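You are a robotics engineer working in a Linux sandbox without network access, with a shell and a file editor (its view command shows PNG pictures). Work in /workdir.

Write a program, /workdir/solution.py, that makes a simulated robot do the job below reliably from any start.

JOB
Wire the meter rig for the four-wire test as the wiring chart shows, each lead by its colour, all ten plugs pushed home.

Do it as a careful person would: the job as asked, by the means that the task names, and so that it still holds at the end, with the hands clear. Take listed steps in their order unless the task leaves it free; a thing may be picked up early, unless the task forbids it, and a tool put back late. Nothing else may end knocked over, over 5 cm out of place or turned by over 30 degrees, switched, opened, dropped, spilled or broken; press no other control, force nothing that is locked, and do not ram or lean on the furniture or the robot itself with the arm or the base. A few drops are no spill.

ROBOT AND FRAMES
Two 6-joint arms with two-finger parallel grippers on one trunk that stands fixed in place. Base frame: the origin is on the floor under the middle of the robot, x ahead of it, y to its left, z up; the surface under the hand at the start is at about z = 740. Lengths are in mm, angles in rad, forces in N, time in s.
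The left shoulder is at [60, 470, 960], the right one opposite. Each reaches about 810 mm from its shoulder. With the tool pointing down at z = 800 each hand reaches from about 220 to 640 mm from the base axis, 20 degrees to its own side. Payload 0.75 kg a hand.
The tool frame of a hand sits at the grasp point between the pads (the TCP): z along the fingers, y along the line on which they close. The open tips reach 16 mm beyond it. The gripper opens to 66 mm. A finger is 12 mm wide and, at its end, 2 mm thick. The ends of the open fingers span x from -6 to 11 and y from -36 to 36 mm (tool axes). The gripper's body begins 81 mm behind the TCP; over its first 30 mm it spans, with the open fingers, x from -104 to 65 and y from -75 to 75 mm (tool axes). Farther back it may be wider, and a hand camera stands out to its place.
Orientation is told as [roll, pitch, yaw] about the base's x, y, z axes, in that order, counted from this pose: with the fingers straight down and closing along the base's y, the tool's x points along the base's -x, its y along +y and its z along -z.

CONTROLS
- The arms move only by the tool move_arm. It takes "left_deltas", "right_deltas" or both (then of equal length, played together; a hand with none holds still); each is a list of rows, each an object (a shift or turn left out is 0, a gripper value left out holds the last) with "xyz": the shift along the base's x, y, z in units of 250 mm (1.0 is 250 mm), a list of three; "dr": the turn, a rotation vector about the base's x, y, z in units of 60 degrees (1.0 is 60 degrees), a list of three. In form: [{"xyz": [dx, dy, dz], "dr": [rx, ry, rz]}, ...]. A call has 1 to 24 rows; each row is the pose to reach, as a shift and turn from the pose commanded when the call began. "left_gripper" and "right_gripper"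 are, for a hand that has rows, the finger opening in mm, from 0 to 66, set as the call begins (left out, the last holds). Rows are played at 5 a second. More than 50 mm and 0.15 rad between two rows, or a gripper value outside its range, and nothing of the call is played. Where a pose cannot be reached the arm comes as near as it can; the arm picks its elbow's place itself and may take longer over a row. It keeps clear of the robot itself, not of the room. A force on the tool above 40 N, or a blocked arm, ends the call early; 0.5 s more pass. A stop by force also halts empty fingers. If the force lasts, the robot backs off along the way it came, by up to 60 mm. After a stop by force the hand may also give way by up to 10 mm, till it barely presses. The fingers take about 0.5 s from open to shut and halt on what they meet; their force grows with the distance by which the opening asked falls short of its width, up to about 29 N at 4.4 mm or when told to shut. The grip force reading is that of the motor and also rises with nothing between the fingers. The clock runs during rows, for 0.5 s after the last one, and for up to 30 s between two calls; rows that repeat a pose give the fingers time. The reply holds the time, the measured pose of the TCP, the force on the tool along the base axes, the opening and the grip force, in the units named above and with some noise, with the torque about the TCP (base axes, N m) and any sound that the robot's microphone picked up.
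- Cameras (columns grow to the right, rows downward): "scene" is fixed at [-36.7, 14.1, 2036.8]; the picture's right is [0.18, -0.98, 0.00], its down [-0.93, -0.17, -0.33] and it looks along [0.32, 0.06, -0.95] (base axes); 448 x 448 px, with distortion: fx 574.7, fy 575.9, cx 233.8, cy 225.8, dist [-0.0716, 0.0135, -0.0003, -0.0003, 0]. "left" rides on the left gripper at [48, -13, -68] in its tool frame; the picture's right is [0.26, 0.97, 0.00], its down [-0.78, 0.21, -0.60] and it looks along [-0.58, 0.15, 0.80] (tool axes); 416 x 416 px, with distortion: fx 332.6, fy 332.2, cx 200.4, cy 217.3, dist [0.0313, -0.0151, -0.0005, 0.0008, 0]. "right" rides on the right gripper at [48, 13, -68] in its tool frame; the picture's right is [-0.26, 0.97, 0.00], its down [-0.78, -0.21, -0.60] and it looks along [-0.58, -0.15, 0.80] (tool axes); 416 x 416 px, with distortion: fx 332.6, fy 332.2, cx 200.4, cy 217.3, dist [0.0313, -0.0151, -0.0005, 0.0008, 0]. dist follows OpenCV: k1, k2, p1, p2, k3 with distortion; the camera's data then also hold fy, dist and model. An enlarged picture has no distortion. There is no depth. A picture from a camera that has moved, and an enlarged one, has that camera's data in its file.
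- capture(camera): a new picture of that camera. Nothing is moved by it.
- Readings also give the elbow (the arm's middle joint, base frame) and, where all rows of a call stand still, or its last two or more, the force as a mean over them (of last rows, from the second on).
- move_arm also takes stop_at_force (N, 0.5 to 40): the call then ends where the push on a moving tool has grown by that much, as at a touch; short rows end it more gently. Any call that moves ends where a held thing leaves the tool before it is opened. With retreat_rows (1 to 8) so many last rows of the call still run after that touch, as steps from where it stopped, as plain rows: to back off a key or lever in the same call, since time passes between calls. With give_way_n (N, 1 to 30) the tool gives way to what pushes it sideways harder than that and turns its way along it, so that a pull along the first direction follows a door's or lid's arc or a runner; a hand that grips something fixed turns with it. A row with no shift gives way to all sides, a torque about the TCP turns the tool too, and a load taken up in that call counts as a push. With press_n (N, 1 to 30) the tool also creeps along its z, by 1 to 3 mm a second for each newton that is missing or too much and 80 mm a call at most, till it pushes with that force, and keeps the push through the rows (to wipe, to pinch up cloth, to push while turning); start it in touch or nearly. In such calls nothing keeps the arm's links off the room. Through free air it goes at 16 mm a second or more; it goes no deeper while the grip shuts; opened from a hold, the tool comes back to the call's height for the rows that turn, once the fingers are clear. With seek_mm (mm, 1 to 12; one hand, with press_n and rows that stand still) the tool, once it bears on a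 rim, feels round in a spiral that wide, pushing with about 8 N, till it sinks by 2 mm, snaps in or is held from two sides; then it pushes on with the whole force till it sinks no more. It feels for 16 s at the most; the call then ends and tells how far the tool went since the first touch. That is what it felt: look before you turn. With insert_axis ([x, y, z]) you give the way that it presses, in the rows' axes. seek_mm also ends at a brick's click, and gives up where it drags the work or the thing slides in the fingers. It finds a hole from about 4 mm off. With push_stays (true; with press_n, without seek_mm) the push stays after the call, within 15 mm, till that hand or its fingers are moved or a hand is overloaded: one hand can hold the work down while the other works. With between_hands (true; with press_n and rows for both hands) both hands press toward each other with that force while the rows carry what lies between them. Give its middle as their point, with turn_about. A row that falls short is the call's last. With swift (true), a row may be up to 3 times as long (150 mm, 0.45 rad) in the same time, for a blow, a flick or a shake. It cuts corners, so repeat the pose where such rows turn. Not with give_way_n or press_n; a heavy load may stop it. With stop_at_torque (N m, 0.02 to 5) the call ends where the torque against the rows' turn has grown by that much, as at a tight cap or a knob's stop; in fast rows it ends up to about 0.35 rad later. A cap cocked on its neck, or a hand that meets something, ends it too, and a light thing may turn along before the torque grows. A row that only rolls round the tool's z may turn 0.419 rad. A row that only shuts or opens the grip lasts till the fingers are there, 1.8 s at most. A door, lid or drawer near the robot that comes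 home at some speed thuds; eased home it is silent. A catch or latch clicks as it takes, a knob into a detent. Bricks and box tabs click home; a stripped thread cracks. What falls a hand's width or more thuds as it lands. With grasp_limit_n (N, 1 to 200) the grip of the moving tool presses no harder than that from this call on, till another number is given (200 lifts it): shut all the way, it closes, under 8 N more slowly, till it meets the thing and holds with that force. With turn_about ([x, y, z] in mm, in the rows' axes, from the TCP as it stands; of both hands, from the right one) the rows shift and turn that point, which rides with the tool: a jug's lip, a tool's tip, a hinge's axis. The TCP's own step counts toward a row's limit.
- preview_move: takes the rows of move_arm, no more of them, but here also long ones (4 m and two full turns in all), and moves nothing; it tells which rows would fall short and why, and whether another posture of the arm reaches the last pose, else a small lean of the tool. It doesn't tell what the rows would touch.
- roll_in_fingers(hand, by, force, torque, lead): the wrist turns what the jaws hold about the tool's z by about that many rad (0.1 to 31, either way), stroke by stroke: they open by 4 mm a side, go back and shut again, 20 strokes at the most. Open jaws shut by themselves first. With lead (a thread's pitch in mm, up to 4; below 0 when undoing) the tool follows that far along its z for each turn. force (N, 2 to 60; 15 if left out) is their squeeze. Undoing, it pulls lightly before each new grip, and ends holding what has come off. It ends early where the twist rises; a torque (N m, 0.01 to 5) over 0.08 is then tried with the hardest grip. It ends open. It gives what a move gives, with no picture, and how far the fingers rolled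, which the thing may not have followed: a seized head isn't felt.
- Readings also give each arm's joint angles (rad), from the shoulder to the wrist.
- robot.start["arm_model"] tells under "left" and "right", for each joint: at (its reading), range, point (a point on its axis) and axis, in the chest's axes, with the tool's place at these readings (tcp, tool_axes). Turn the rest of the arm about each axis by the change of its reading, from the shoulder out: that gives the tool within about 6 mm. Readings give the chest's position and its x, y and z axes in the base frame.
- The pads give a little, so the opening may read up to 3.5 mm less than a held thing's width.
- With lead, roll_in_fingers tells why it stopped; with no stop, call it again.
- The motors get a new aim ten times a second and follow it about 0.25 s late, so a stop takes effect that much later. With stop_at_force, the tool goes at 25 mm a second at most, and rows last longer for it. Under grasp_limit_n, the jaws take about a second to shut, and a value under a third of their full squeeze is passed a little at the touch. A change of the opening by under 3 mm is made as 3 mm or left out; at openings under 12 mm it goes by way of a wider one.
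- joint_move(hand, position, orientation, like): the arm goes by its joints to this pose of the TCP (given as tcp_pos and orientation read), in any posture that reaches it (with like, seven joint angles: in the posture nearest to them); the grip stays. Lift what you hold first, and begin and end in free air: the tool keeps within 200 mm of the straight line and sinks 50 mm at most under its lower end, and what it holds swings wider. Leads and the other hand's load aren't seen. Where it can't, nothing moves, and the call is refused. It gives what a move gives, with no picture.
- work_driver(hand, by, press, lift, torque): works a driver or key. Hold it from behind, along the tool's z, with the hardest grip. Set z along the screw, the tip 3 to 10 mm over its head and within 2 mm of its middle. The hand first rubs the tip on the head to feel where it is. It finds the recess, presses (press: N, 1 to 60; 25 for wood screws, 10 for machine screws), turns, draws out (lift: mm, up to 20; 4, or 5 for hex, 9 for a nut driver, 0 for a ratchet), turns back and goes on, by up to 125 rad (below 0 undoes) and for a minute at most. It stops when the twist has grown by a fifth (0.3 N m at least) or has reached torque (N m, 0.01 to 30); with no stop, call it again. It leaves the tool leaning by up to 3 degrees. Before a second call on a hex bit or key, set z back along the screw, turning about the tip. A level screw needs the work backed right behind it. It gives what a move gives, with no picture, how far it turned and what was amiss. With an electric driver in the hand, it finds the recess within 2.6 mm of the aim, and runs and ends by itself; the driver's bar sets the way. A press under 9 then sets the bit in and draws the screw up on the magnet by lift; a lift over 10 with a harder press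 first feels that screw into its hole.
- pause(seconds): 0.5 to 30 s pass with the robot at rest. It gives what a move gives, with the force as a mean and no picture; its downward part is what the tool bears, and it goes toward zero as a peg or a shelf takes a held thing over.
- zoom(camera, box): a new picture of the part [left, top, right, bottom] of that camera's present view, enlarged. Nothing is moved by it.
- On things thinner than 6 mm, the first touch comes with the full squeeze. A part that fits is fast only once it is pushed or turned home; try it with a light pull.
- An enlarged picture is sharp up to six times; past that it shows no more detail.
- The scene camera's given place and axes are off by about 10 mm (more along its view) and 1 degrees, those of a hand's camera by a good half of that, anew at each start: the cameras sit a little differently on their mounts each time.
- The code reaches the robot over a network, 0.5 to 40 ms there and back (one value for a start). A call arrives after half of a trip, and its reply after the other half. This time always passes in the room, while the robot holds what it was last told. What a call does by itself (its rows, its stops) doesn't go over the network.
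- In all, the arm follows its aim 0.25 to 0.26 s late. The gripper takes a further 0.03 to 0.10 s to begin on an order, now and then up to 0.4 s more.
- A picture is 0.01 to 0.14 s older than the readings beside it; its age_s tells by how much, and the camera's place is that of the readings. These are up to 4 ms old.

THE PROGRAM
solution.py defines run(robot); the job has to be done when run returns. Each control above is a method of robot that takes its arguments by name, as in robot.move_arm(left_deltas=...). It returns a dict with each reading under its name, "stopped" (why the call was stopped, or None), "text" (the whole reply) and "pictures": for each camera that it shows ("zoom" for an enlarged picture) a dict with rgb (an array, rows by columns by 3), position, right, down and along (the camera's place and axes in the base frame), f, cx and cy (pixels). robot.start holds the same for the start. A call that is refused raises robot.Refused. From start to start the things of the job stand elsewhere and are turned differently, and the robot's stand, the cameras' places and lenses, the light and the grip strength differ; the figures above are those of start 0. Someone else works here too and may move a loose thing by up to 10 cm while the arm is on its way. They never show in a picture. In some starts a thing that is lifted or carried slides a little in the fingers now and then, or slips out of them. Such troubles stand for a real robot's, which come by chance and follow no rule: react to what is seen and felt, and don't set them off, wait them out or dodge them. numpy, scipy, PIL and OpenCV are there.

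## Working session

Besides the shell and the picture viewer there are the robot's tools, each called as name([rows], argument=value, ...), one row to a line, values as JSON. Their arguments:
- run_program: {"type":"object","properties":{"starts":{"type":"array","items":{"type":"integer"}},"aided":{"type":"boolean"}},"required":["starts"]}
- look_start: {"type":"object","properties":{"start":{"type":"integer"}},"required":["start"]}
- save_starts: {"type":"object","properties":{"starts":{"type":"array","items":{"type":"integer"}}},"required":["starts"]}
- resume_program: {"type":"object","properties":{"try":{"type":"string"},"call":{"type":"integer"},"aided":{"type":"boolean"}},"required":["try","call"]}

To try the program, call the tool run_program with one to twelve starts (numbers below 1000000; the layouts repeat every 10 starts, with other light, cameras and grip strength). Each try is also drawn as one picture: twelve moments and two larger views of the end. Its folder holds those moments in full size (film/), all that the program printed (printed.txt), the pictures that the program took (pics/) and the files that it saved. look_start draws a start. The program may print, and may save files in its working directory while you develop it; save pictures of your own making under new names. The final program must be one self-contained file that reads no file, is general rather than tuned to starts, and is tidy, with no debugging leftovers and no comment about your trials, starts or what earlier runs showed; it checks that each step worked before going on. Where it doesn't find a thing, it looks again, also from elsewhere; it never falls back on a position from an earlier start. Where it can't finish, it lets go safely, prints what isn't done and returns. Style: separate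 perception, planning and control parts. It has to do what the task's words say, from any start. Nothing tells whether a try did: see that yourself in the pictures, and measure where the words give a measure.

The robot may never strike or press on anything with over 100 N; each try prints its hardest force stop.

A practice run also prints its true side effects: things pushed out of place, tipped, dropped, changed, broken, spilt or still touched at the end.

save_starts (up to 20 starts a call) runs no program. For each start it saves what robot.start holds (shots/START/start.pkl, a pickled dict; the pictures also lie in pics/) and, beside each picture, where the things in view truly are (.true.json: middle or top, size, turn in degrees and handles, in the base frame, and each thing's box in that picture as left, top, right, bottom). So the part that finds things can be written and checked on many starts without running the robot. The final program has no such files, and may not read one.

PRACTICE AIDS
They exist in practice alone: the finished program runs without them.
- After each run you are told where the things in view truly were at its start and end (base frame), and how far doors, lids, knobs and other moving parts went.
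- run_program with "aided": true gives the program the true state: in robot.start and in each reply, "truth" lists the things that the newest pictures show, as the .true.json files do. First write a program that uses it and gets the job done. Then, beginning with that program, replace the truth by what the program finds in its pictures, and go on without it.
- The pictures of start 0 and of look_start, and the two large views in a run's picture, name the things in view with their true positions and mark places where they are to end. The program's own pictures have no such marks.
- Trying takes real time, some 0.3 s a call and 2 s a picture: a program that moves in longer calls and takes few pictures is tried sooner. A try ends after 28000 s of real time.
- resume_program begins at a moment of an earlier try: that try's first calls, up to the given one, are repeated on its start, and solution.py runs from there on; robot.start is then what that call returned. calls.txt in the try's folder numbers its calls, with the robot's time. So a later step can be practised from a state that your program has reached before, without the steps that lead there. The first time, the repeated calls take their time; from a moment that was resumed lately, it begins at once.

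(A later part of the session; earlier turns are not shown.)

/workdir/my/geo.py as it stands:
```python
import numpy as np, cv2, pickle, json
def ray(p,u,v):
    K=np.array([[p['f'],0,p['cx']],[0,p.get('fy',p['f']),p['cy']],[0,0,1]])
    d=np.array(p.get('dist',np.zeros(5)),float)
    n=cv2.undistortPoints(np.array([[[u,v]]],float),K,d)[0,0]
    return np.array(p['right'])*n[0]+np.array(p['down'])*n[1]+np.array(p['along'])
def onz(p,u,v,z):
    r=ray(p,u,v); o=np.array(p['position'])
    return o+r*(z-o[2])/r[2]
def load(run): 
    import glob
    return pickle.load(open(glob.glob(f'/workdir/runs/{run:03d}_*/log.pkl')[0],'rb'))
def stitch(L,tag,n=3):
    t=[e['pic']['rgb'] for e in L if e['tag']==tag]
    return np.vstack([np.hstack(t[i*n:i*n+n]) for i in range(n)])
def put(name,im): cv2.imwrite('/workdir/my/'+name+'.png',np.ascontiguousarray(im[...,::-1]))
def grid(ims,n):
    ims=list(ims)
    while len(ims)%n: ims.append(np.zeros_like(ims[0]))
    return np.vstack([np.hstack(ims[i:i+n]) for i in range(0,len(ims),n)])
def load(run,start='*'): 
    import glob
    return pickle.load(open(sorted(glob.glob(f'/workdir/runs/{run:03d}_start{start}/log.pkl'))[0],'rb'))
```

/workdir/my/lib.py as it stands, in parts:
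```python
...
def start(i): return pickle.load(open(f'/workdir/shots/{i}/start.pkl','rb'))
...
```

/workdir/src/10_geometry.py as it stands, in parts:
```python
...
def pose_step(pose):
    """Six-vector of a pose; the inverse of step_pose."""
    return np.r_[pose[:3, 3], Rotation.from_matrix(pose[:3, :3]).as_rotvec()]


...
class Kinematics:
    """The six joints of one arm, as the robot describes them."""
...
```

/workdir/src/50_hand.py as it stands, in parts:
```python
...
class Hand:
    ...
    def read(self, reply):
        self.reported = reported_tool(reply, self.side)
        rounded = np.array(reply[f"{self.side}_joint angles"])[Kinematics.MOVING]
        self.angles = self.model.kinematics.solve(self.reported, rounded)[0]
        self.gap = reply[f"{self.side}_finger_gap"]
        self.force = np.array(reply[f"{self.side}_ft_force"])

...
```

```bash
cd /workdir && cat src/24_rig.py src/30_calibration.py src/50_hand.py
```

```text
# ======================================================================
# Perception: finding the rig
# ======================================================================


def rig_patches(spacing=9):
    """Points on the rig's top, on its front and on the mat before it, with their rough colours."""
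    points, colours = [], []
    for on_top, (low, high) in ((True, (0, RIG_DEPTH)), (False, (RIG_FOOT, RIG_TOP))):
        canvas = np.zeros((int(high - low), int(2 * RIG_HALF), 3), np.uint8)
        shapes = [(bar(y, 0.0, width, 999.0), colour) for y, width, colour in RIG_BOXES]
        shapes += sorted(((polygon, colour) for top, polygon, colour, _ in rig_prints() if top == on_top),
                         key=lambda shape: -np.ptp(shape[0], axis=0).prod())
        for polygon, colour in shapes:
            cv2.fillPoly(canvas, [np.int32(np.round(polygon + (RIG_HALF, -low)))], colour)
        canvas = cv2.blur(canvas, (spacing, spacing)) * (1.0 if on_top else 0.75)
        v, y = np.mgrid[spacing // 2:len(canvas):spacing, spacing // 2:canvas.shape[1]:spacing].reshape(2, -1)
        level = np.full(len(y), RIG_TOP if on_top else 0.0)
        points.append(np.c_[v + low, y - RIG_HALF, level] if on_top else np.c_[level, y - RIG_HALF, v + low])
        colours.append(canvas[v, y])
    x, y = np.mgrid[-40:0:2 * spacing, -RIG_HALF - 40:RIG_HALF + 40:spacing].reshape(2, -1)
    points.append(np.c_[x, y, np.full(len(x), RIG_FOOT)])
    colours.append(np.tile(MAT, (len(x), 1)))
    return np.vstack(points), np.vstack(colours).astype(np.float32)


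def tones(colours):
    """Brightness and two stressed colour differences."""
    return colours @ np.float32([[0.33, 1.0, -0.5], [0.33, -1.0, -0.5], [0.33, 0.0, 1.0]])


class RigSearch:
    """Finds the rig in one picture by the colours of its boxes."""

    def __init__(self, picture):
        self.picture = picture
        self.points, colours = rig_patches()
        self.tones = tones(colours)
        self.clear = picture.clear_map()

    def likeness(self, poses):
        """Correlation of the picture with the rig at each pose, lessened where little of it shows."""
        pixels = self.picture.project(self.points @ poses[:, :3, :3].transpose(0, 2, 1) + poses[:, None, :3, 3])
        seen = tones(self.picture.sample(pixels, 3.0))
        weight = cv2.remap(self.clear, pixels.astype(np.float32), None, cv2.INTER_NEAREST)[..., None]
        count = weight.sum(1, keepdims=True) + 1.0
        seen, known = (weight * (t - (weight * t).sum(1, keepdims=True) / count) for t in (seen, self.tones))
        match = (seen * known).sum((1, 2)) / np.sqrt((seen ** 2).sum((1, 2)) * (known ** 2).sum((1, 2)) + 1.0)
        return match * np.minimum(count.ravel() / (0.35 * len(self.points)), 1.0)

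    def polish(self, pose):
        """The likest pose nearby, found by ever smaller steps."""
        middle = apply(inverse(pose), self.picture.pose[:3, 3]) * Y
        for size in (8.0, 4.0, 2.0):
            steps = np.vstack([np.zeros(6), np.eye(6), -np.eye(6)]) * size / (1, 1, 1, 150, 150, 150)
            moves = np.array([pose_of(position=middle) @ step_pose(s) @ pose_of(position=-middle) for s in steps])
            for _ in range(8):
                best = np.argmax(self.likeness(pose @ moves))
                pose = pose @ moves[best]
                if best == 0:
                    break
        return pose

    def candidates(self, count=3):
        poses, scores = [], []
        for heading in np.radians(np.arange(-24, 25, 8)):
            for x in np.arange(400.0, 700.0, 14.0):
                row = np.array([flat_pose(x, y, SOCKET_Z, heading) for y in np.arange(-210.0, 211.0, 14.0)])
                poses.extend(row)
                scores.extend(self.likeness(row))
        chosen = []
        for index in np.argsort(scores)[::-1]:
            if all(np.linalg.norm(poses[index][:3, 3] - other[:3, 3]) > 50.0 for other in chosen):
                chosen.append(poses[index])
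                yield self.polish(poses[index])
            if len(chosen) == count:
                return


def fit_rig(pictures, guess, doubt):
    """Fit of the rig's prints, starting within doubt mm of the guess; None if they do not agree."""
    reaches = [reach for reach in (16.0, 11.0, 7.0, 4.5, 3.0) if reach <= doubt] + [2.0, 1.2, 0.7]
    spread = np.r_[np.full(3, 2.0 * doubt), np.full(3, doubt / 100.0)]
    fit = fit_edges([(picture, rig_edges) for picture in pictures], guess, spread, reaches, margin=2.5)
    return fit if fit.found >= 100 and fit.share >= 0.6 else None


def find_rig(overview, details):
    for guess in RigSearch(overview).candidates():
        fit = fit_rig(details, guess, 7.0)
        if fit:
            return fit
    return None
# ======================================================================
# Perception: where the hands, their cameras and the rig truly are
# ======================================================================


def reported_tool(reply, side):
    rotation = Rotation.from_euler("xyz", reply[f"{side}_orientation"]).as_matrix() @ FINGERS_DOWN
    return pose_of(rotation, reply[f"{side}_tcp_pos"])


def whitener(fit, floor, frame=np.eye(4)):
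    """Matrix that scales a step of the fitted pose to unit noise, adding a floor of noise in a frame."""
    rotation, position = frame[:3, :3], frame[:3, 3]
    carry = np.block([[rotation, np.cross(position, rotation.T).T], [np.zeros((3, 3)), rotation]])
    covariance = np.linalg.inv(fit.information + 1e-6 * np.eye(6)) + carry @ np.diag(np.square(floor)) @ carry.T
    return np.linalg.inv(np.linalg.cholesky(covariance))


class ArmModel:
    """One arm's joint readings are off by constant offsets, and its camera is off its told mount."""

    def __init__(self, start, side):
        self.kinematics = Kinematics(start, side)
        self.offsets = np.zeros(6)
        self.told_mount = inverse(reported_tool(start, side)) @ reported_camera(start["pictures"][side])
        self.told_count = 1
        self.mount = self.told_mount.copy()

    def tool(self, angles):
        return self.kinematics.forward(angles + self.offsets)

    def solve(self, pose, guess):
        angles, miss = self.kinematics.solve(pose, guess + self.offsets)
        return angles - self.offsets, miss

    def note_mount(self, tool, camera):
        """Average the rounding out of the told mount."""
        self.told_count += 1
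        self.told_mount = blend(self.told_mount, inverse(tool) @ camera, 1.0 / self.told_count)

    def angles_at(self, camera, guess):
        """The joint readings that go with a reported camera pose."""
        return self.kinematics.solve(camera @ inverse(self.told_mount), guess)[0]


Sighting = namedtuple("Sighting", "side camera angles rig whitener")


class Calibration:
    """Fits joint offsets, camera mounts and the rig's pose to what the hand cameras have seen."""

    def __init__(self, start):
        self.arms = {side: ArmModel(start, side) for side in SIDES}
        self.fingers, self.sightings, self.rig = {}, [], None

    @property
    def mat_z(self):
        return self.rig[2, 3] + RIG_FOOT

    def socket(self, index):
        """The pose of a plug that is home in a socket."""
        return self.rig @ pose_of(position=SOCKET_Y[index] * Y)

    def add_fingers(self, side, fit):
        """Take the tool's pose as seen from its camera."""
        self.fingers[side] = fit.pose, whitener(fit, [0.1] * 3 + [0.003] * 3)
        self.arms[side].mount = inverse(fit.pose)

    def add_sighting(self, side, picture, fit):
        seen = inverse(picture.pose) @ fit.pose
        noise = whitener(fit, [0.15] * 3 + [0.001] * 3, inverse(seen))
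        self.sightings.append(Sighting(side, picture.told, picture.angles, seen, noise))
        if self.rig is None:
            self.rig = flat_pose(*fit.pose[:2, 3], SOCKET_Z, heading_of(fit.pose))

    def solve(self):
        """Update the estimates; returns each sighting's remaining miss in units of its noise."""
        angles = [self.arms[s.side].angles_at(s.camera, s.angles) for s in self.sightings]

        def unpack(change):
            arms = {side: (self.arms[side].offsets + part[:6], self.arms[side].mount @ step_pose(part[6:]))
                    for side, part in zip(SIDES, change[6:].reshape(2, 12))}
            return self.rig @ step_pose(change[:6]), arms

        def misses(change):
            rig, arms = unpack(change)
            parts = []
            for sighting, reading in zip(self.sightings, angles):
                offsets, mount = arms[sighting.side]
                camera = self.arms[sighting.side].kinematics.forward(reading + offsets) @ mount
                parts.append(sighting.whitener @ pose_step(inverse(camera @ sighting.rig) @ rig))
            for side, (offsets, mount) in arms.items():
                tool, noise = self.fingers.get(side, (inverse(self.arms[side].mount), np.eye(6)))
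                parts += [noise @ pose_step(inverse(mount @ tool)), offsets / 0.03]
            return np.concatenate(parts + [rig[2, :2] / 0.001, [(rig[2, 3] - SOCKET_Z) / 5.0]])

        scale = np.r_[POSE_SCALE, np.tile(np.r_[np.full(6, 0.005), POSE_SCALE], 2)]
        change = np.zeros(30)
        for _ in range(3):
            miss = misses(change)
            slopes = np.transpose([misses(change + 0.01 * step) - miss for step in np.diag(scale)]) / 0.01
            weights = np.ones(len(miss))
            for _ in range(4):
                step = np.linalg.lstsq(slopes * weights[:, None], -miss * weights, rcond=None)[0]
                weights = 1.0 / np.sqrt(1.0 + ((miss + slopes @ step) / 4.0) ** 2)
            change += step * scale
            if np.abs(step).max() < 1.0:
                break
        left = np.linalg.norm(misses(change)[:6 * len(angles)].reshape(-1, 6), axis=1)
        self.rig, arms = unpack(change)
        for side, (offsets, mount) in arms.items():
            self.arms[side].offsets, self.arms[side].mount = offsets, mount
        return left
# ======================================================================
# Control: one hand
# ======================================================================


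class Trouble(Exception):
    """A step did not work."""


class Hand:
    """Moves one hand to true poses, leading each joint by the lag of its friction."""

    ROW_TURN, ROWS = 0.10, 24
    LAG = np.array([0.001, 0.0125, 0.005, 0.002, 0.002, 0.002])

    def __init__(self, robot, side, model):
        self.robot, self.side, self.model = robot, side, model
        self.read(robot.start)
        self.aim = self.angles.copy()

    def read(self, reply):
        self.reported = reported_tool(reply, self.side)
        rounded = np.array(reply[f"{self.side}_joint angles"])[Kinematics.MOVING]
        self.angles = self.model.kinematics.solve(self.reported, rounded)[0]
        self.gap = reply[f"{self.side}_finger_gap"]
        self.force = np.array(reply[f"{self.side}_ft_force"])

    @property
    def pose(self):
        return self.model.tool(self.angles)

    def look(self, box=(0, 0, PICTURE_SIZE, PICTURE_SIZE)):
        """A picture of that part of the hand camera's view."""
        data = self.robot.zoom(camera=self.side, box=[int(edge) for edge in box])["pictures"]["zoom"]
        told = reported_camera(data)
        angles = self.model.angles_at(told, self.angles)
        tool = self.model.tool(angles)
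        picture = Picture(data, tool @ self.model.mount, finger_solids(tool, self.gap))
        picture.told, picture.angles, picture.tool = told, angles, tool
        return picture

    def look_closely(self):
        """The whole view in four enlarged parts."""
        half = PICTURE_SIZE // 2
        return [self.look((left, top, left + half, top + half)) for left in (0, half) for top in (0, half)]

    def look_at(self, points):
        """An enlarged picture of these points."""
        lens = self.robot.start["pictures"][self.side]
        local = apply(inverse(self.pose @ self.model.mount), points)
        pixels = local[:, :2] / np.maximum(local[:, 2:], 1.0) * lens["f"] + (lens["cx"], lens["cy"])
        pixels = np.clip(pixels, 0, PICTURE_SIZE)
        size = np.clip(np.ptp(pixels, axis=0).max(), PICTURE_SIZE // 5, PICTURE_SIZE).round()
        corner = np.clip((pixels.min(0) + pixels.max(0) - size) / 2, 0, PICTURE_SIZE - size).round()
        return self.look(np.r_[corner, corner + size])

    def send(self, steps, gap=None, **options):
        """Play rows of shift and turn; returns why the call was stopped, if it was."""
        options[f"{self.side}_deltas"] = [{"xyz": (step[:3] / 250.0).tolist(), "dr": (step[3:] * 3 / np.pi).tolist()}
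                                          for step in steps]
        if gap is not None:
            options[f"{self.side}_gripper"] = float(gap)
        self.reply = self.robot.move_arm(**options)
        self.read(self.reply)
        if self.reply["stopped"]:
            self.aim = self.angles.copy()
        return self.reply["stopped"]

    def path(self, poses, pace):
        """Joint angles along straight lines through the poses, slowing down toward the last."""
        path, start = [self.angles], self.pose
        for end in poses:
            gap = pose_gap(start, end)
            count = int(np.ceil(max(np.linalg.norm(gap[:3]) / pace, np.linalg.norm(gap[3:]) / self.ROW_TURN, 1e-6)))
            shares = np.arange(1, count + 1) / count
            if end is poses[-1] and count > 1:
                shares = np.r_[shares[:-1], 1.0 - 0.3 / count, 1.0]
            for share in shares:
                angles, miss = self.model.solve(blend(start, end, share), path[-1])
                if miss > 1.0:
                    raise Trouble(f"the {self.side} arm cannot reach {end[:3, 3].round()}")
                path.append(angles)
            start = end

    def move(self, *poses, pace=30.0, hold=0, gap=None):
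        """Go through the poses in free air."""
        path = self.path(poses, pace)
        slack, aims = np.clip(self.aim - self.angles, -self.LAG, self.LAG), []
        for before, angles in zip(path, path[1:]):
            slack = np.clip(slack + 10.0 * (angles - before), -self.LAG, self.LAG)
            aims.append(angles + slack)
        aims += aims[-1:] * hold
        for first in range(0, len(aims), self.ROWS):
            chunk = aims[first:first + self.ROWS]
            stopped = self.send([pose_gap(self.model.tool(self.aim), self.model.tool(aim)) for aim in chunk], gap)
            if stopped:
                raise Trouble(f"the {self.side} arm was stopped: {stopped}")
            self.aim = chunk[-1]
        self.aim = self.angles + slack

    def slide(self, shift, point=(0.0, 0.0, 0.0), pace=10.0, hold=0, gap=None):
        """Shift a point of the tool frame in free air. Rows that do not turn are played more exactly."""
        tool, jacobian = self.model.kinematics.jacobian(self.angles + self.model.offsets)
        to_joints = np.linalg.inv(jacobian)[:, :3]
        to_point = jacobian[:3] + np.cross(jacobian[3:].T, tool[:3, :3] @ point).T
        start, command = self.aim - self.angles, np.array(shift, float)
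        for _ in range(60):
            slack = np.clip(start + to_joints @ command, -self.LAG, self.LAG)
            command += 0.7 * (shift - to_point @ (start + to_joints @ command - slack))
        count = int(np.linalg.norm(shift) / pace) + 1
        shares = np.r_[np.arange(1, count + 1) / count, np.ones(hold)]
        stopped = self.send([np.r_[command - (1.0 - share) * np.asarray(shift), np.zeros(3)] for share in shares], gap)
        if stopped:
            raise Trouble(f"the {self.side} arm was stopped: {stopped}")
        self.aim = self.angles + slack

    def press(self, shift, rows=1):
        """Shift the command while the hand is in touch with something; returns why it was stopped, if it was."""
        aim = self.model.solve(shifted(self.model.tool(self.aim), shift), self.aim)[0]
        stopped = self.send([np.r_[shift, np.zeros(3)] * (row + 1) / rows for row in range(rows)])
        if not stopped:
            self.aim = aim
        return stopped

    def grip(self, gap, rows=3):
        self.send([np.zeros(6)] * rows, gap)

    def bring(self, point, place, within, tries=3):
        """Slide a point of the tool frame to a place; returns what is left of the way."""
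        for attempt in range(tries + 1):
            way = place - apply(self.pose, point)
            if np.linalg.norm(way) < within or attempt == tries:
                return way
            self.slide(way, point)
```

```bash
cd /workdir && cat exp/cal.py exp/e10.py exp/spy.py my/lib.py my/v11.py; cat runs/012_start0/printed.txt | cut -c1-220 | head -120
```

```text
def in_camera(p):
    return Picture(dict(rgb=p.rgb, f=p.f, cx=p.centre[0], cy=p.centre[1]), np.eye(4))

def calibrate(robot, cal, hands):
    for side, sg in SIDES.items():
        h = hands[side]
        h.move(pose_of(tool_rotation(0.3 * sg, 0.6), (400, 330 * sg, 980)), gap=66, hold=1)
        f = fit_edges([(in_camera(h.look()), finger_edges(h.gap))], inverse(h.model.mount), [8, 8, 8, .012, .012, .012], [14, 10, 6, 4, 2, 1])
        f = fit_edges([(in_camera(p), finger_edges(h.gap)) for p in h.look_closely()], f.pose, [8, 8, 8, .012, .012, .012], [2, 1, .6, .4, .4], prior=inverse(h.model.mount))
        print(side, 'fingers', f.found, f.share, inverse(f.pose)[:3, 3] - h.model.told_mount[:3, 3])
        cal.add_fingers(side, f)
    for side, sg in SIDES.items():
        h = hands[side]
        h.move(pose_of(tool_rotation(-0.15 * sg, 0.25), (350, 30 + 130 * sg, 920)), hold=2)
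        tiles = h.look_closely()
        fit = find_rig(h.look(), tiles)
        cal.add_sighting(side, tiles[0], fit); cal.solve()
        V = [(-90, 150, 90, 0, 15, 0), (-50, 190, 55, -20, 25, 0), (-40, 110, 110, 20, 5, 0), (-130, 60, 60, -25, 20, 0), (-45, 30, 55, 0, 25, 20),
             (-45, -60, 55, 0, 30, 35), (-140, -20, 70, 10, 30, 5), (-45, 100, 50, 0, 20, 30), (-65, 180, 50, 0, 20, 0)]
        for (x, y, z, yaw, pitch, roll) in V:
            y = y * sg - cal.rig[1, 3] * 0.7
            T = cal.rig @ pose_of(tool_rotation(np.radians(yaw * sg), np.radians(pitch), -sg * np.radians(roll)), (x, y, z))
            q, miss = h.model.solve(T, h.angles)
            if miss > 0.1 or q[2] < 0.7: print('skip', q, miss); continue
            h.move(T, hold=2)
            tiles = h.look_closely(); h.model.note_mount(h.reported, tiles[0].told)
            fit = fit_rig(tiles, cal.rig, 7.0)
            if not fit or fit.share < 0.8: print('nofit'); continue
            cal.add_sighting(side, tiles[0], fit)
            left = cal.solve()
        h.move(pose_of(tool_rotation(0, 0.1), (330, 330 * sg, 980)))
    print(left); print('rig', pose_step(cal.rig) * [1, 1, 1, 57.3, 57.3, 57.3])
    for side in SIDES: print(np.degrees(cal.arms[side].offsets), cal.arms[side].mount[:3, 3] - cal.arms[side].told_mount[:3, 3])

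PLUG_BOX = np.array([(x, y, z) for x in (-50, 22) for y in (-11, 11) for z in (-8, 8)], float)
TIP = np.array([PIN_LENGTH, 0, 0])
def grasp_in_plug(pitch, at=-19.0, clear=2.5):
    R = tool_rotation(0, pitch)
    tip = np.array([at, 0, -BODY_HALF + clear + 5.0 * abs(np.sin(pitch))])
    return pose_of(R, tip - R @ [3.7, 0, TIP_Z])

def pick(cal, h, colour, plug, pitch):
    G = grasp_in_plug(pitch)
    h.move(plug @ shifted(G, (-25, 0, 35)), gap=30, hold=1)
    p = h.look_at(apply(plug, PLUG_BOX * 1.3))
    f = fit_edges([(p, plug_edges(colour))], plug, [8, 8, 0.3, .02, .02, .15], [7, 4, 2, 1, .6, .4])
    print('plug', f.found, round(f.share, 2), pose_step(inverse(plug) @ f.pose) * [1, 1, 1, 57, 57, 57], 'height', f.pose[2, 3] - cal.mat_z)
    plug = flat_pose(*f.pose[:3, 3], heading_of(f.pose)); T = plug @ G
    h.move(shifted(T, (0, 0, 18)))
    pt = np.array([3.7, 0, TIP_Z])
    for up in (10, 4, 0):
        h.slide(apply(T, pt) + up * Z - apply(h.pose, pt), pt)
        print(' down', up, apply(inverse(plug), apply(h.pose, pt)) - apply(G, pt) - up * Z, h.force)
    h.grip(0, 4); held = inverse(h.pose) @ plug
    print('gap', h.gap, apply(inverse(plug), apply(h.pose, pt)) - apply(G, pt))
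    h.slide(45 * Z, hold=1)
    return held

def in_hand(h, colour, held):
    p = h.look_at(apply(h.pose @ held, PLUG_BOX))
    held = held.copy(); held[1, 3] = 0
    a = np.arctan2(held[2, 0], -held[0, 0]); held[:3, :3] = tool_rotation(0, a).T
    f = fit_edges([(p, plug_edges(colour))], p.tool @ held, [3, .4, 3, .04, .15, .02], [4, 2, 1, .6, .4], margin=0.8)
    new = inverse(p.tool) @ f.pose
    C = np.linalg.inv(f.information + np.diag(1 / np.square([3, .4, 3, .04, .15, .02]))); Jt = np.c_[np.eye(3), np.cross(np.eye(3), TIP).T]
    print('in hand', f.found, round(f.share, 2), pose_step(inverse(held) @ new) * [1, 1, 1, 57, 57, 57], 'tip', apply(inverse(held) @ new, TIP) - TIP, 'sd', np.sqrt(np.diag(Jt @ C @ Jt.T)))
    return new

STIFF = np.array([95., 330., 340., 90., 150., 50.])
def lean_of(h, axis, pt):
    tool, J = h.model.kinematics.jacobian(h.angles + h.model.offsets)
    Jp = J[:3] + np.cross(J[3:].T, tool[:3, :3] @ pt).T
    c = Jp @ (Jp.T @ axis / STIFF) / 1000
    return c

def observe(o, S, colour, guess):
    p = o.look_at(apply(S, PLUG_BOX * 1.3 - [10, 0, 0]))
    return p
def run(robot):
    robot = Spy(robot)
    cal = Calibration(robot.start)
    hands = {s: Hand(robot, s, cal.arms[s]) for s in SIDES}
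    try:
        calibrate(robot, cal, hands)
        h, o = hands['left'], hands['right']
        o.move(pose_of(tool_rotation(1.35, 0.7), (430, -30, 800)), hold=1)
        for colour, c, hd, sock, pitch, at in [('black', (425, 201), -21, 0, 18, -19), ('green', (432, 289), 13, 1, 10, -22), ('black', (404, 141), -30, 2, 25, -16)]:
            plug = along(flat_pose(*c, cal.mat_z + 6, np.radians(hd)), 13.5)
            robot.tag = 'pick'
            held = pick(cal, h, colour, plug, np.radians(pitch))
            held = in_hand(h, colour, held)
            S = cal.socket(sock)
            h.move(shifted(along(S, -55), (0, 0, 15)) @ inverse(held), along(S, -46) @ inverse(held), hold=1)
            robot.tag = f'ins{sock}'
            held = in_hand(h, colour, held); pt = apply(held, TIP); pinch = apply(held, (-19, 0, 0))
            h.move(along(S, -36) @ inverse(held))
            def state(txt):
                P = inverse(S) @ h.pose @ held
                print(txt, 'front', apply(P, (0, 0, 0)).round(1), 'pinch', apply(P, (-19, 0, 0))[1:].round(1), 'rot', np.degrees(pose_step(P)[3:]).round(1), 'f', h.force, [x for x in h.reply['text'].split('\n') if 'sound' in x or 'click' in x or 'heard' in x])
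            for x in (-13, -7, -2):
                h.slide(apply(S, (x, 0, 0)) - apply(h.pose, pt), pt); state(f' {x}')
            c = S[:3, :3].T @ lean_of(h, S[:3, 0], pinch); print('compliance', c); lean = c / c[0]
            e0 = apply(inverse(S) @ h.pose, pinch); cmd = np.zeros(3); trim = np.zeros(3)
            for k in range(22):
                e = apply(inverse(S) @ h.pose, pinch)
                lead = cmd[0] - (e[0] - e0[0])
                if lead * 1 / c[0] > 24: break
                trim[1:] -= 0.6 * e[1:]
                new = np.r_[cmd[0] + 2, (lean * (max(lead, 0) + 1))[1:]] + trim
                st = h.press(S[:3, :3] @ (new - cmd)); cmd = new; state(f' lead {lead:.1f} cmd {cmd.round(1)}')
                if st: print(st[:60]); break
            observe(o, S, colour, None)
            print([(t['centre'], t['yaw'], t['tilt']) for t in robot.log[-1][2]['truth'] if t['name'] == colour + ' plug'])
            if not st:
                h.press(-S[:3, :3] @ (lean * lead))
            h.grip(26); observe(o, S, colour, None)
            h.aim = h.angles.copy()
            h.move(shifted(h.pose, (-10, 0, 50)), hold=1)
            h.look_at(apply(S, PLUG_BOX * 1.3)); observe(o, S, colour, None)
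            print([(t['centre'], t['yaw'], t['tilt']) for t in robot.log[-1][2]['truth'] if t['name'] == colour + ' plug'])
    finally:
        robot.save(cal=(cal.rig, {s: (a.offsets, a.mount, a.told_mount) for s, a in cal.arms.items()}))
import pickle, time
np.set_printoptions(precision=2, suppress=True, linewidth=200)
class Spy:
    """records every call (dev only)"""
    def __init__(s, robot):
        s.r = robot; s.start = robot.start; s.Refused = robot.Refused; s.log = []; s.tag = ''
    def __getattr__(s, name):
        def call(**kw):
            out = getattr(s.r, name)(**kw)
            s.log.append((name, kw, out, s.tag))
            return out
        return call
    def save(s, **extra):
        pickle.dump(dict(start=s.start, log=s.log, **extra), open('log.pkl', 'wb'))
import sys,glob,pickle,json,time; sys.path.insert(0,'/workdir/my')
from geo import load,put,grid
for f in sorted(glob.glob('/workdir/src/*.py')): exec(compile(open(f).read(),f,'exec'))
np.set_printoptions(precision=2,suppress=True,linewidth=200)
def start(i): return pickle.load(open(f'/workdir/shots/{i}/start.pkl','rb'))
MN={'left':pose_of(turn([-0.5443,-0.419,1.263]),[47.5,-12.45,-67.55]),'right':pose_of(turn([-0.448,-0.582,1.758]),[47.5,12.45,-67.55])}
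def draw(pic,edges_from,pose,im=None,col=(255,0,255),margin=0.3,up=1):
    if im is None: im=cv2.resize(pic.rgb.astype(np.uint8),None,fx=up,fy=up,interpolation=cv2.INTER_CUBIC)
    e=edges_from(apply(inverse(pose),pic.pose[:3,3])); P=apply(pose,e.points); P=P[pic.shows(P,margin)]
    for u,v in np.round((pic.project(P)+0.5)*up-0.5).astype(int): im[v,u]=col
    return im
exec(open('my/lib.py').read())
D=load(int(sys.argv[1]),0)
ims=[(l[3],l[1]['camera'],l[2]['pictures']['zoom']['rgb']) for l in D['log'] if l[0]=='zoom' and l[3]]
out=[]
for t,c,im in ims[:20]:
    im=im[::-1,::-1].copy(); cv2.putText(im,t+c[0],(5,20),0,.7,(255,0,255),2); out.append(im)
put('a',grid(out,5))
left fingers 247 1.0 [-5.34 -0.99 10.13]
right fingers 289 1.0 [ 2.14  2.84 -2.53]
[3.12 1.38 2.13 4.82 4.69 2.72 4.29 3.56 2.76 2.73 1.01 2.7  3.56 3.32 2.07 1.89 2.03 2.07 1.85 2.86]
rig [511.07  56.66 776.3    0.16  -0.24   0.59]
[-0.85 -0.44  0.14  1.2   2.2   2.77] [-5.55 -0.47 10.22]
[ 0.18  0.09 -0.29  0.84  0.09 -4.5 ] [ 2.5   2.48 -2.19]
plug 161 0.83 [-1.91  0.15 -0.28  1.55 -0.54  0.81] height 5.71523887683702
 down 10 [1.89 0.25 1.24] [-3.9  4.   4.6]
 down 4 [1.21 0.63 0.74] [1.6 0.1 5.5]
 down 0 [0.17 0.12 0.16] [ 1.9 -1.5  5.8]
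gap 10.8 [ 0.03  0.01 -0.36]
in hand 114 0.87 [ 0.25  0.1   0.07  0.29 -0.32 -0.33] tip [0.25 0.01 0.17] sd [0.23 0.13 0.16]
in hand 123 0.95 [ 0.45  0.27 -0.41  1.97 -0.85 -0.43] tip [ 0.45  0.14 -0.17] sd [0.24 0.1  0.16]
 -13 front [-29.2  -1.    0.3] pinch [-0.9  0.3] rot [-0.7  0.  -0. ] f [-9.1  4.2  2.8] []
 -7 front [-24.   -0.6  -0.3] pinch [-0.6 -0.3] rot [-0.7  0.1 -0.1] f [-9.7  4.4  1.7] []
 -2 front [-18.6   0.1   0.2] pinch [0.1 0.3] rot [-0.7  0.2  0. ] f [-9.3  5.   1.6] []
compliance [1.12 0.53 0.57]
 lead 0.0 cmd [2.  0.4 0.3] front [-16.  -0.   0.] pinch [0.  0.1] rot [-0.7  0.1 -0.1] f [-9.3  5.1  2.2] []
 lead -0.6 cmd [4.  0.4 0.3] front [-13.7   0.3  -0.2] pinch [ 0.4 -0.1] rot [-0.8  0.1 -0.1] f [-9.8  5.2  2.1] []
 lead -0.9 cmd [6.  0.2 0.4] front [-12.4  -0.4  -0.4] pinch [-0.4 -0.3] rot [-0.8  0.2 -0.1] f [-10.5   4.2   1.5] []
 lead -0.2 cmd [8.  0.4 0.6] front [-11.4  -0.2  -0.5] pinch [-0.1 -0.4] rot [-0.8  0.4 -0.1] f [-10.4   6.1   3. ] []
 lead 0.9 cmd [10.   0.9  1.2] front [-10.7  -0.2  -0.5] pinch [-0.2 -0.3] rot [-0.7  0.5  0. ] f [-11.7   6.6   2.3] []
 lead 2.1 cmd [12.   1.7  2.1] front [-9.9 -0.2 -0.4] pinch [-0.2 -0.2] rot [-0.6  0.7 -0.1] f [-13.1   7.2   3.1] []
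 lead 3.3 cmd [14.   2.3  2.8] front [-9.7 -0.2 -0.4] pinch [-0.1 -0.1] rot [-0.6  1.  -0.3] f [-14.8   5.3   3.4] []
 lead 5.2 cmd [16.   3.2  3.8] front [-9.1 -0.1 -0.2] pinch [-0.   0.1] rot [-0.5  1.1 -0.3] f [-16.1   6.7   3.6] []
 lead 6.5 cmd [18.   3.9  4.4] front [-7.6  0.1 -0.2] pinch [0.4 0.1] rot [-0.4  1.1 -0.7] f [-13.3   5.1   1.9] []
 lead 7.1 cmd [20.   3.9  4.6] front [-5.6 -0.2 -0.3] pinch [0.  0.1] rot [-0.6  1.2 -0.7] f [-16.6   6.2   2.5] []
 lead 7.0 cmd [22.   3.9  4.4] front [-5.5 -0.1 -0.3] pinch [0.1 0.2] rot [-0.5  1.4 -0.6] f [-16.8   6.8   5.3] []
 lead 9.0 cmd [24.   4.8  5.4] front [-5.4 -0.2 -0.2] pinch [0.  0.3] rot [-0.5  1.6 -0.6] f [-19.8   6.1   5.8] []
 lead 10.8 cmd [26.   5.6  6.1] front [-4.7 -0.2 -0.5] pinch [0.  0.1] rot [-0.5  1.9 -0.6] f [-21.1   8.1   4.3] []
 lead 12.2 cmd [28.   6.3  6.8] front [-4.3 -0.3 -0.4] pinch [-0.1  0.2] rot [-0.4  2.  -0.7] f [-24.8   7.9   7.7] []
 lead 13.7 cmd [30.   7.   7.4] front [-4.1 -0.3 -0.5] pinch [-0.1  0.2] rot [-0.3  2.3 -0.6] f [-25.8   9.4   5.9] []
 lead 15.6 cmd [32.   8.   8.2] front [-3.4 -0.3 -0.9] pinch [-0.1 -0. ] rot [-0.3  2.5 -0.7] f [-26.6   8.2   6.6] []
 lead 16.8 cmd [34.   8.6  8.9] front [-2.9 -0.4 -1. ] pinch [-0.  -0.1] rot [-0.2  2.8 -0.9] f [-27.7   9.1   7.1] []
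 lead 18.4 cmd [36.   9.4  9.7] front [-2.6 -0.4 -1.2] pinch [-0.1 -0.2] rot [-0.2  3.  -0.9] f [-30.2   9.6   6.9] []
 lead 20.0 cmd [38.  10.2 10.7] front [-2.4 -0.3 -1.5] pinch [ 0.  -0.5] rot [-0.2  3.2 -1.1] f [-30.9   9.5   5.4] []
 lead 21.8 cmd [40.  11.  11.9] front [ 1.6 -0.1 -1.4] pinch [ 0.3 -0.4] rot [-0.1  3.  -1.4] f [-26.9   8.    3.3] ['heard: snap']
 lead 19.8 cmd [42.   9.9 11.1] front [ 1.7 -0.1 -1.5] pinch [ 0.3 -0.4] rot [-0.1  3.3 -1.2] f [-30.    9.2   5.5] []
 lead 21.7 cmd [44.  10.6 12.3] front [ 1.7 -0.1 -1.6] pinch [ 0.3 -0.4] rot [-0.   3.6 -1.2] f [-31.6   8.8   4.5] []
[([502.0, 265.0, 775.0], -90.0, 89), ([407.0, 138.0, 747.0], -122.0, 90)]
[([502.0, 265.0, 774.0], -90.0, 91), ([407.0, 138.0, 747.0], -122.0, 90)]
plug 241 0.87 [-1.61  1.86 -0.1   0.65 -0.23  0.61] height 5.901200439625086
 down 10 [-0.3   0.02  0.89] [-7.5  3.7  4.9]
 down 4 [ 1.5  -0.78  0.69] [-6.7  3.7  5.7]
 down 0 [ 2.21 -1.56  1.62] [ 2.9 -1.8  6.7]
gap 11.2 [ 2.54 -2.17  1.6 ]
in hand 140 0.93 [ 1.26  0.04  2.79  1.25 -3.59 -0.55] tip [ 1.22 -0.13  3.83] sd [0.13 0.08 0.17]
in hand 132 0.87 [-0.1   0.04  0.19  1.29 -0.08 -0.49] tip [-0.1  -0.1   0.21] sd [0.13 0.08 0.17]
 -13 front [-28.7   0.4   0.1] pinch [0.4 0.1] rot [-0.3 -0.   0. ] f [-10.2   6.6   1.6] []
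 -7 front [-24.2  -0.7  -0.2] pinch [-0.6 -0.2] rot [-0.3 -0.  -0.1] f [-11.3   7.4   2.5] []
 -2 front [-18.4  -0.3  -0.1] pinch [-0.2 -0.1] rot [-0.3 -0.  -0.2] f [-11.1   5.8   2.3] []
compliance [1.33 0.79 0.5 ]
 lead 0.0 cmd [2.  0.7 0.4] front [-16.3   0.6   0. ] pinch [0.6 0. ] rot [-0.3  0.  -0.1] f [-10.7   6.5   2.5] []
 lead -0.1 cmd [4.  0.4 0.4] front [-14.2  -0.    0.7] pinch [-0.   0.7] rot [-0.3  0.1 -0.1] f [-10.7   6.6   2.2] []
 lead -0.3 cmd [ 6.   0.4 -0. ] front [-12.6  -0.    0. ] pinch [0.1 0. ] rot [-0.4  0.  -0.2] f [-12.2   6.1   2.5] []
 lead 0.2 cmd [8.  0.5 0.1] front [-11.9  -0.4  -0.2] pinch [-0.3 -0.2] rot [-0.3  0.1 -0.2] f [-12.2   6.8   2.1] []
 lead 1.5 cmd [10.   1.4  0.6] front [-11.5  -0.4  -0.2] pinch [-0.3 -0.1] rot [-0.2  0.1 -0.3] f [-13.2   6.7   3.1] []
 lead 3.1 cmd [12.   2.6  1.3] front [-11.1  -0.3  -0. ] pinch [-0.1  0.1] rot [-0.2  0.3 -0.6] f [-14.1   7.6   2.5] []
 lead 4.6 cmd [14.   3.6  1.8] front [-10.4  -0.5  -0. ] pinch [-0.3  0.1] rot [-0.1  0.4 -0.7] f [-15.4   7.    4. ] []
 lead 6.0 cmd [16.   4.5  2.3] front [-10.   -0.5   0.1] pinch [-0.2  0.3] rot [ 0.   0.6 -0.9] f [-16.6   7.4   3.8] []
 lead 7.6 cmd [18.   5.6  2.8] front [-7.2 -0.1  0.2] pinch [0.2 0.3] rot [ 0.1  0.5 -1. ] f [-13.    6.1   2.6] []
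 lead 6.8 cmd [20.   5.   2.2] front [-5.8 -0.2 -0.1] pinch [0.2 0. ] rot [ 0.1  0.5 -1.1] f [-16.5   6.7   3.4] []
 lead 7.4 cmd [22.   5.3  2.5] front [-5.1 -0.3 -0.1] pinch [0.  0.2] rot [ 0.   0.8 -0.9] f [-19.9   8.1   5.3] []
 lead 8.7 cmd [24.   6.   2.8] front [-4.7 -0.4 -0.2] pinch [-0.1  0.1] rot [ 0.   0.9 -0.9] f [-20.8   8.5   4.6] []
 lead 10.3 cmd [26.   7.1  3.4] front [-4.2 -0.4 -0. ] pinch [-0.1  0.4] rot [ 0.1  1.1 -1. ] f [-22.1   7.5   5.3] []
 lead 11.8 cmd [28.   8.   3.7] front [-3.9 -0.5 -0. ] pinch [-0.1  0.4] rot [ 0.2  1.4 -1.1] f [-23.8   9.1   5.5] []
 lead 13.5 cmd [30.   9.1  4.1] front [-3.8 -0.4  0. ] pinch [-0.   0.6] rot [ 0.2  1.5 -1.2] f [-24.6   9.4   6.6] []
 lead 15.4 cmd [32.  10.2  4.5] front [-3.4 -0.5 -0.4] pinch [-0.   0.2] rot [ 0.2  1.6 -1.4] f [-25.7   9.9   5.4] []
 lead 16.9 cmd [34.  11.2  5. ] front [-2.8 -0.5 -0.8] pinch [-0.  -0.2] rot [ 0.4  1.9 -1.4] f [-27.7  10.2   7.2] []
 lead 18.4 cmd [36.  12.1  5.6] front [ 0.6 -0.4 -0.8] pinch [ 0.2 -0.2] rot [ 0.3  1.8 -1.9] f [-19.6   5.3   3.6] ['heard: snap']
 lead 17.0 cmd [38.  11.1  5.2] front [ 1.2 -0.3 -0.9] pinch [ 0.3 -0.2] rot [ 0.3  2.  -1.7] f [-26.7  10.2   6.8] []
 lead 18.4 cmd [40.  11.7  5.9] front [ 1.2 -0.3 -0.9] pinch [ 0.3 -0.2] rot [ 0.4  2.3 -1.6] f [-29.   10.7   6.4] []
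 lead 20.3 cmd [42.  12.7  6.7] front [ 1.3 -0.4 -1.1] pinch [ 0.1 -0.2] rot [ 0.4  2.6 -1.5] f [-31.3  11.1   8.6] []
 lead 22.2 cmd [44.  13.8  7.6] front [ 1.4 -0.4 -1.1] pinch [ 0.1 -0.2] rot [ 0.4  2.8 -1.5] f [-33.5  11.9   7.6] []
[([420.0, 351.0, 747.0], -75.0, 90), ([502.0, 225.0, 774.0], -90.0, 90)]
[([420.0, 351.0, 747.0], -75.0, 90), ([502.0, 225.0, 774.0], -90.0, 91)]
plug 8 0.04 [-7.48 -1.93 -0.01  0.    0.05 -0.15] height 5.985416627092832
 down 10 [-0.23 -0.02 -0.3 ] [-4.6  6.   6.3]
 down 4 [0.21 0.16 0.16] [-4.8  5.9  6.7]
 down 0 [1.06 0.33 0.26] [-3.9  5.8  5.5]
gap 0.0 [ 1.61 -0.55  0.53]
in hand 0 0.0 [ 0.06 -0.14 -0.08 -0.   -0.    0.  ] tip [ 0.06 -0.14 -0.07] sd [3.   0.52 3.89]
in hand 0 0.0 [ 1.28  0.    4.38  0.   19.48  0.11] tip [ 0.32  0.03 -1.15] sd [2.96 0.52 3.87]
 -13 front [-29.4   0.1   0.1] pinch [ 0.2 -0.6] rot [ 0.1 -2.3 -0.4] f [ 1.4 -1.5  3.5] []
 -7 front [-24.8   0.9  -2. ] pinch [ 1.1 -2.7] rot [ 0.9 -2.1 -0.6] f [-5.9  7.4  5.3] []
 -2 front [-18.8   0.6  -0.6] pinch [ 0.8 -1.3] rot [ 0.8 -2.1 -0.6] f [-6.4  6.3  4.9] []
compliance [1.31 1.09 0.47]
 lead 0.0 cmd [2.  0.4 1.1] front [-17.6   0.9  -0.4] pinch [ 1. -1.] rot [ 0.9 -2.  -0.6] f [-6.4  6.   4.4] []
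 lead 0.8 cmd [4.  0.4 2. ] front [-14.9  -0.    1.1] pinch [0.2 0.4] rot [ 0.8 -2.  -0.6] f [-6.9  6.2  5.9] []
 lead 0.1 cmd [ 6.  -0.3  1.5] front [-13.   -0.3   0.6] pinch [-0.1 -0.1] rot [ 0.8 -2.  -0.6] f [-7.   6.3  5.9] []
 lead 0.2 cmd [ 8.  -0.1  1.6] front [-10.7   0.    0.5] pinch [ 0.2 -0.2] rot [ 0.8 -2.  -0.6] f [-6.7  6.   4.3] []
 lead -0.2 cmd [10.  -0.5  1.6] front [-9.2 -0.   0.6] pinch [ 0.2 -0. ] rot [ 0.8 -2.  -0.6] f [-6.4  6.7  4.9] []
 lead 0.4 cmd [12.  -0.2  1.8] front [-6.7  0.1  0.4] pinch [ 0.3 -0.2] rot [ 0.8 -1.9 -0.5] f [-6.3  6.4  6.4] []
 lead -0.1 cmd [14.  -0.7  1.8] front [-5.4 -1.   0.2] pinch [-0.8 -0.5] rot [ 0.9 -1.9 -0.6] f [-6.4  7.6  4.8] []
 lead 0.6 cmd [16.   0.2  2.3] front [-3.   0.4  0.4] pinch [ 0.6 -0.2] rot [ 0.9 -1.9 -0.5] f [-6.3  6.1  5.3] []
 lead 0.2 cmd [18.  -0.5  2.2] front [-0.9 -0.4  0.2] pinch [-0.1 -0.4] rot [ 0.9 -1.8 -0.6] f [-6.7  7.1  5.4] []
 lead 0.1 cmd [20.  -0.4  2.5] front [ 0.5 -0.3  0.7] pinch [-0.1  0.1] rot [ 0.9 -1.8 -0.5] f [-6.5  7.   4.9] []
 lead 0.7 cmd [22.   0.1  2.6] front [2.6 1.  0.2] pinch [ 1.1 -0.4] rot [ 0.8 -1.8 -0.4] f [-7.4  6.7  5.4] []
 lead 0.6 cmd [24.  -0.7  2.8] front [ 5.  -0.   0.9] pinch [0.1 0.3] rot [ 1.  -1.8 -0.6] f [-6.5  6.8  5.6] []
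 lead 0.1 cmd [26.  -1.1  2.5] front [ 6.4 -0.1  0.5] pinch [ 0.1 -0. ] rot [ 0.9 -1.8 -0.6] f [-7.   7.4  4.8] []
 lead 0.7 cmd [28.  -0.7  2.7] front [ 8.8 -0.5  0.7] pinch [-0.3  0.1] rot [ 0.9 -1.8 -0.5] f [-6.8  7.1  5.2] []
 lead 0.4 cmd [30.  -0.8  2.5] front [10.9 -0.3  0.3] pinch [-0.1 -0.2] rot [ 0.8 -1.7 -0.5] f [-7.2  6.   4.8] []
 lead 0.3 cmd [32.  -0.8  2.6] front [11.1 -0.4  0.4] pinch [-0.3 -0.2] rot [ 1.  -1.7 -0.5] f [-10.8   8.5   7.2] []
 lead 2.1 cmd [34.   0.8  3.4] front [11.2 -0.5  0.4] pinch [-0.3 -0.2] rot [ 0.9 -1.7 -0.5] f [-12.2   9.1   7.5] []
 lead 4.0 cmd [36.   2.6  4.1] front [11.2 -0.7  0.1] pinch [-0.5 -0.4] rot [ 1.  -1.6 -0.6] f [-9.9  4.2  7.8] []
 lead 6.0 cmd [38.   4.6  5.1] front [11.4 -1.  -0.1] pinch [-0.7 -0.6] rot [ 1.  -1.4 -0.9] f [-13.1   4.8   7.7] []
 lead 7.8 cmd [40.   6.5  6.1] front [11.5 -1.4 -0.4] pinch [-1.  -0.8] rot [ 1.  -1.3 -1.2] f [-11.    2.2   4.8] []
 lead 9.7 cmd [42.   8.7  7.3] front [11.6 -1.6 -0.7] pinch [-1.1 -1.1] rot [ 1.1 -1.3 -1.5] f [-11.6   1.2   4.9] []
 lead 11.6 cmd [44.  10.9  8.7] front [11.5 -1.8 -0.9] pinch [-1.2 -1.2] rot [ 1.3 -1.1 -1.8] f [-13.3   1.4   3.5] []
[([502.0, 265.0, 774.0], -90.0, 91), ([438.0, 112.0, 747.0], -99.0, 90)]
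[([502.0, 265.0, 774.0], -90.0, 91), ([438.0, 112.0, 747.0], -99.0, 90)]
```

View /workdir/start0/pics/000_scene.png

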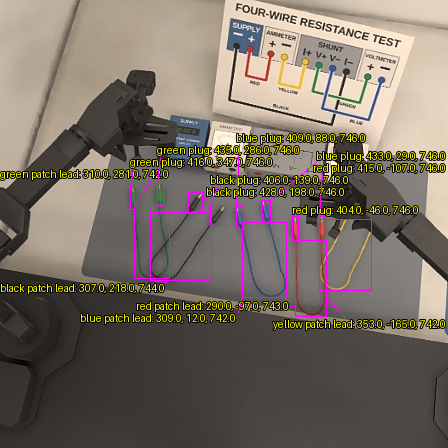

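```bash
cd /workdir && cat > my/t_lay.py <<'E'
exec(open('my/lib.py').read())
s=start(0); k=Kinematics(s,'left'); print(k.low,k.high); k=Kinematics(s,'right'); print(k.low,k.high)
R=pickle.load(open('my/rigposes.pkl','rb')); print(type(R), list(R)[:3] if isinstance(R,dict) else len(R))
for i in range(10):
    s=start(i)
    seen={}
    for j in (i,i+10):
      for f in glob.glob(f'shots/{j}/pics/*.true.json'):
        T=json.load(open(f)); T=T if isinstance(T,list) else T.get('things',T)
        for t in T:
            if t['name'].endswith('plug') and j==i: seen[(t['name'][:-5],round(t['centre'][0]),round(t['centre'][1]))]=(t['yaw']+90+180)%360-180
    print(i,np.round(s['left_tcp_pos']),np.round(s['right_tcp_pos']),' '.join(f'{c[:3]}({x},{y},{h:.0f})' for (c,x,y),h in sorted(seen.items(),key=lambda a:-a[0][2])))
for k,v in (R.items() if isinstance(R,dict) else []):
    if v is not None and k[0]<10: print(k,pose_step(v)[[0,1,5]]*[1,1,57.3])
E
python3 my/t_lay.py; cat my/geo.py
```

```text
[-3.05 -1.82  0.21 -3.05 -1.83 -3.05] [3.05 1.22 3.11 3.05 2.2  3.05]
[-3.05 -1.82  0.21 -3.05 -1.83 -3.05] [3.05 1.22 3.11 3.05 2.2  3.05]
<class 'list'> 40
0 [ 405.  275. 1022.] [ 336. -106. 1022.] gre(416,347,18) gre(435,286,13) bla(428,198,-21) bla(406,139,-26) blu(409,88,23) blu(433,29,23) red(404,-46,11) red(415,-107,6) yel(478,-171,-18) yel(459,-232,-18)
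1 [ 334.  252. 1101.] [342. -78. 971.] gre(479,400,3) gre(482,336,3) bla(459,277,-15) bla(443,215,-15) blu(381,127,33) blu(415,76,29) red(430,-5,-20) red(399,-61,-22) yel(459,-162,-20) yel(436,-222,-20)
2 [ 348.  232. 1068.] [ 340.  -95. 1040.] gre(451,331,10) gre(462,268,10) bla(408,177,28) bla(436,120,19) blu(414,56,3) blu(420,-7,0) red(377,-53,24) yel(486,-104,-23) red(404,-112,24) yel(461,-163,-23)
3 [ 319.  151. 1029.] [ 333. -116. 1002.] gre(552,388,3) gre(555,325,3) bla(477,199,-32) bla(443,145,-32) blu(412,65,9) blu(445,9,11) red(435,-48,-16) red(417,-110,-19) yel(409,-158,-28) yel(379,-215,-28)
4 [ 311.  168. 1066.] [339. -97. 971.] gre(467,300,9) gre(476,237,2) bla(400,178,-4) bla(412,136,-4) blu(481,67,2) blu(483,3,2) red(403,-12,7) red(411,-76,7) yel(488,-185,18) yel(508,-246,18)
5 [ 349.  230. 1050.] [341. -84. 971.] gre(394,324,-10) gre(383,261,-10) bla(425,197,-26) bla(397,139,-26) blu(463,65,-7) blu(449,4,-10) red(412,-47,-25) red(386,-106,-27) yel(540,-218,-21) yel(517,-278,-21)
6 [ 261.  127. 1073.] [ 276.  -81. 1064.] gre(384,330,-8) gre(375,266,-8) bla(398,199,21) bla(420,140,21) blu(394,98,-4) blu(388,35,-5) red(354,-53,25) red(380,-111,25) yel(401,-194,36) yel(438,-246,36)
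7 [ 313.  164. 1101.] [ 333. -116. 1008.] gre(427,322,-11) gre(415,259,-11) bla(418,192,29) bla(446,135,24) blu(423,53,-10) blu(432,-13,-6) red(479,-58,-8) red(470,-121,-8) yel(492,-214,27) yel(521,-271,27)
8 [ 303.  181. 1087.] [ 336. -104. 1006.] gre(472,361,21) gre(495,301,21) bla(462,251,8) bla(472,188,8) blu(410,92,-17) blu(391,31,-17) red(431,-62,10) red(441,-125,10) yel(504,-215,-12) yel(491,-277,-12)
9 [ 308.  172. 1053.] [ 275.  -88. 1074.] gre(498,309,-9) gre(477,252,-14) bla(435,198,-32) bla(398,146,-36) blu(433,54,-7) blu(424,-10,-7) red(485,-55,-7) red(476,-118,-7) yel(357,-149,38) yel(397,-200,38)
import numpy as np, cv2, pickle, json
def ray(p,u,v):
    K=np.array([[p['f'],0,p['cx']],[0,p.get('fy',p['f']),p['cy']],[0,0,1]])
    d=np.array(p.get('dist',np.zeros(5)),float)
    n=cv2.undistortPoints(np.array([[[u,v]]],float),K,d)[0,0]
    return np.array(p['right'])*n[0]+np.array(p['down'])*n[1]+np.array(p['along'])
def onz(p,u,v,z):
    r=ray(p,u,v); o=np.array(p['position'])
    return o+r*(z-o[2])/r[2]
def load(run): 
    import glob
    return pickle.load(open(glob.glob(f'/workdir/runs/{run:03d}_*/log.pkl')[0],'rb'))
def stitch(L,tag,n=3):
    t=[e['pic']['rgb'] for e in L if e['tag']==tag]
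    return np.vstack([np.hstack(t[i*n:i*n+n]) for i in range(n)])
def put(name,im): cv2.imwrite('/workdir/my/'+name+'.png',np.ascontiguousarray(im[...,::-1]))
def grid(ims,n):
    ims=list(ims)
    while len(ims)%n: ims.append(np.zeros_like(ims[0]))
    return np.vstack([np.hstack(ims[i:i+n]) for i in range(0,len(ims),n)])
def load(run,start='*'): 
    import glob
    return pickle.load(open(sorted(glob.glob(f'/workdir/runs/{run:03d}_start{start}/log.pkl'))[0],'rb'))
```

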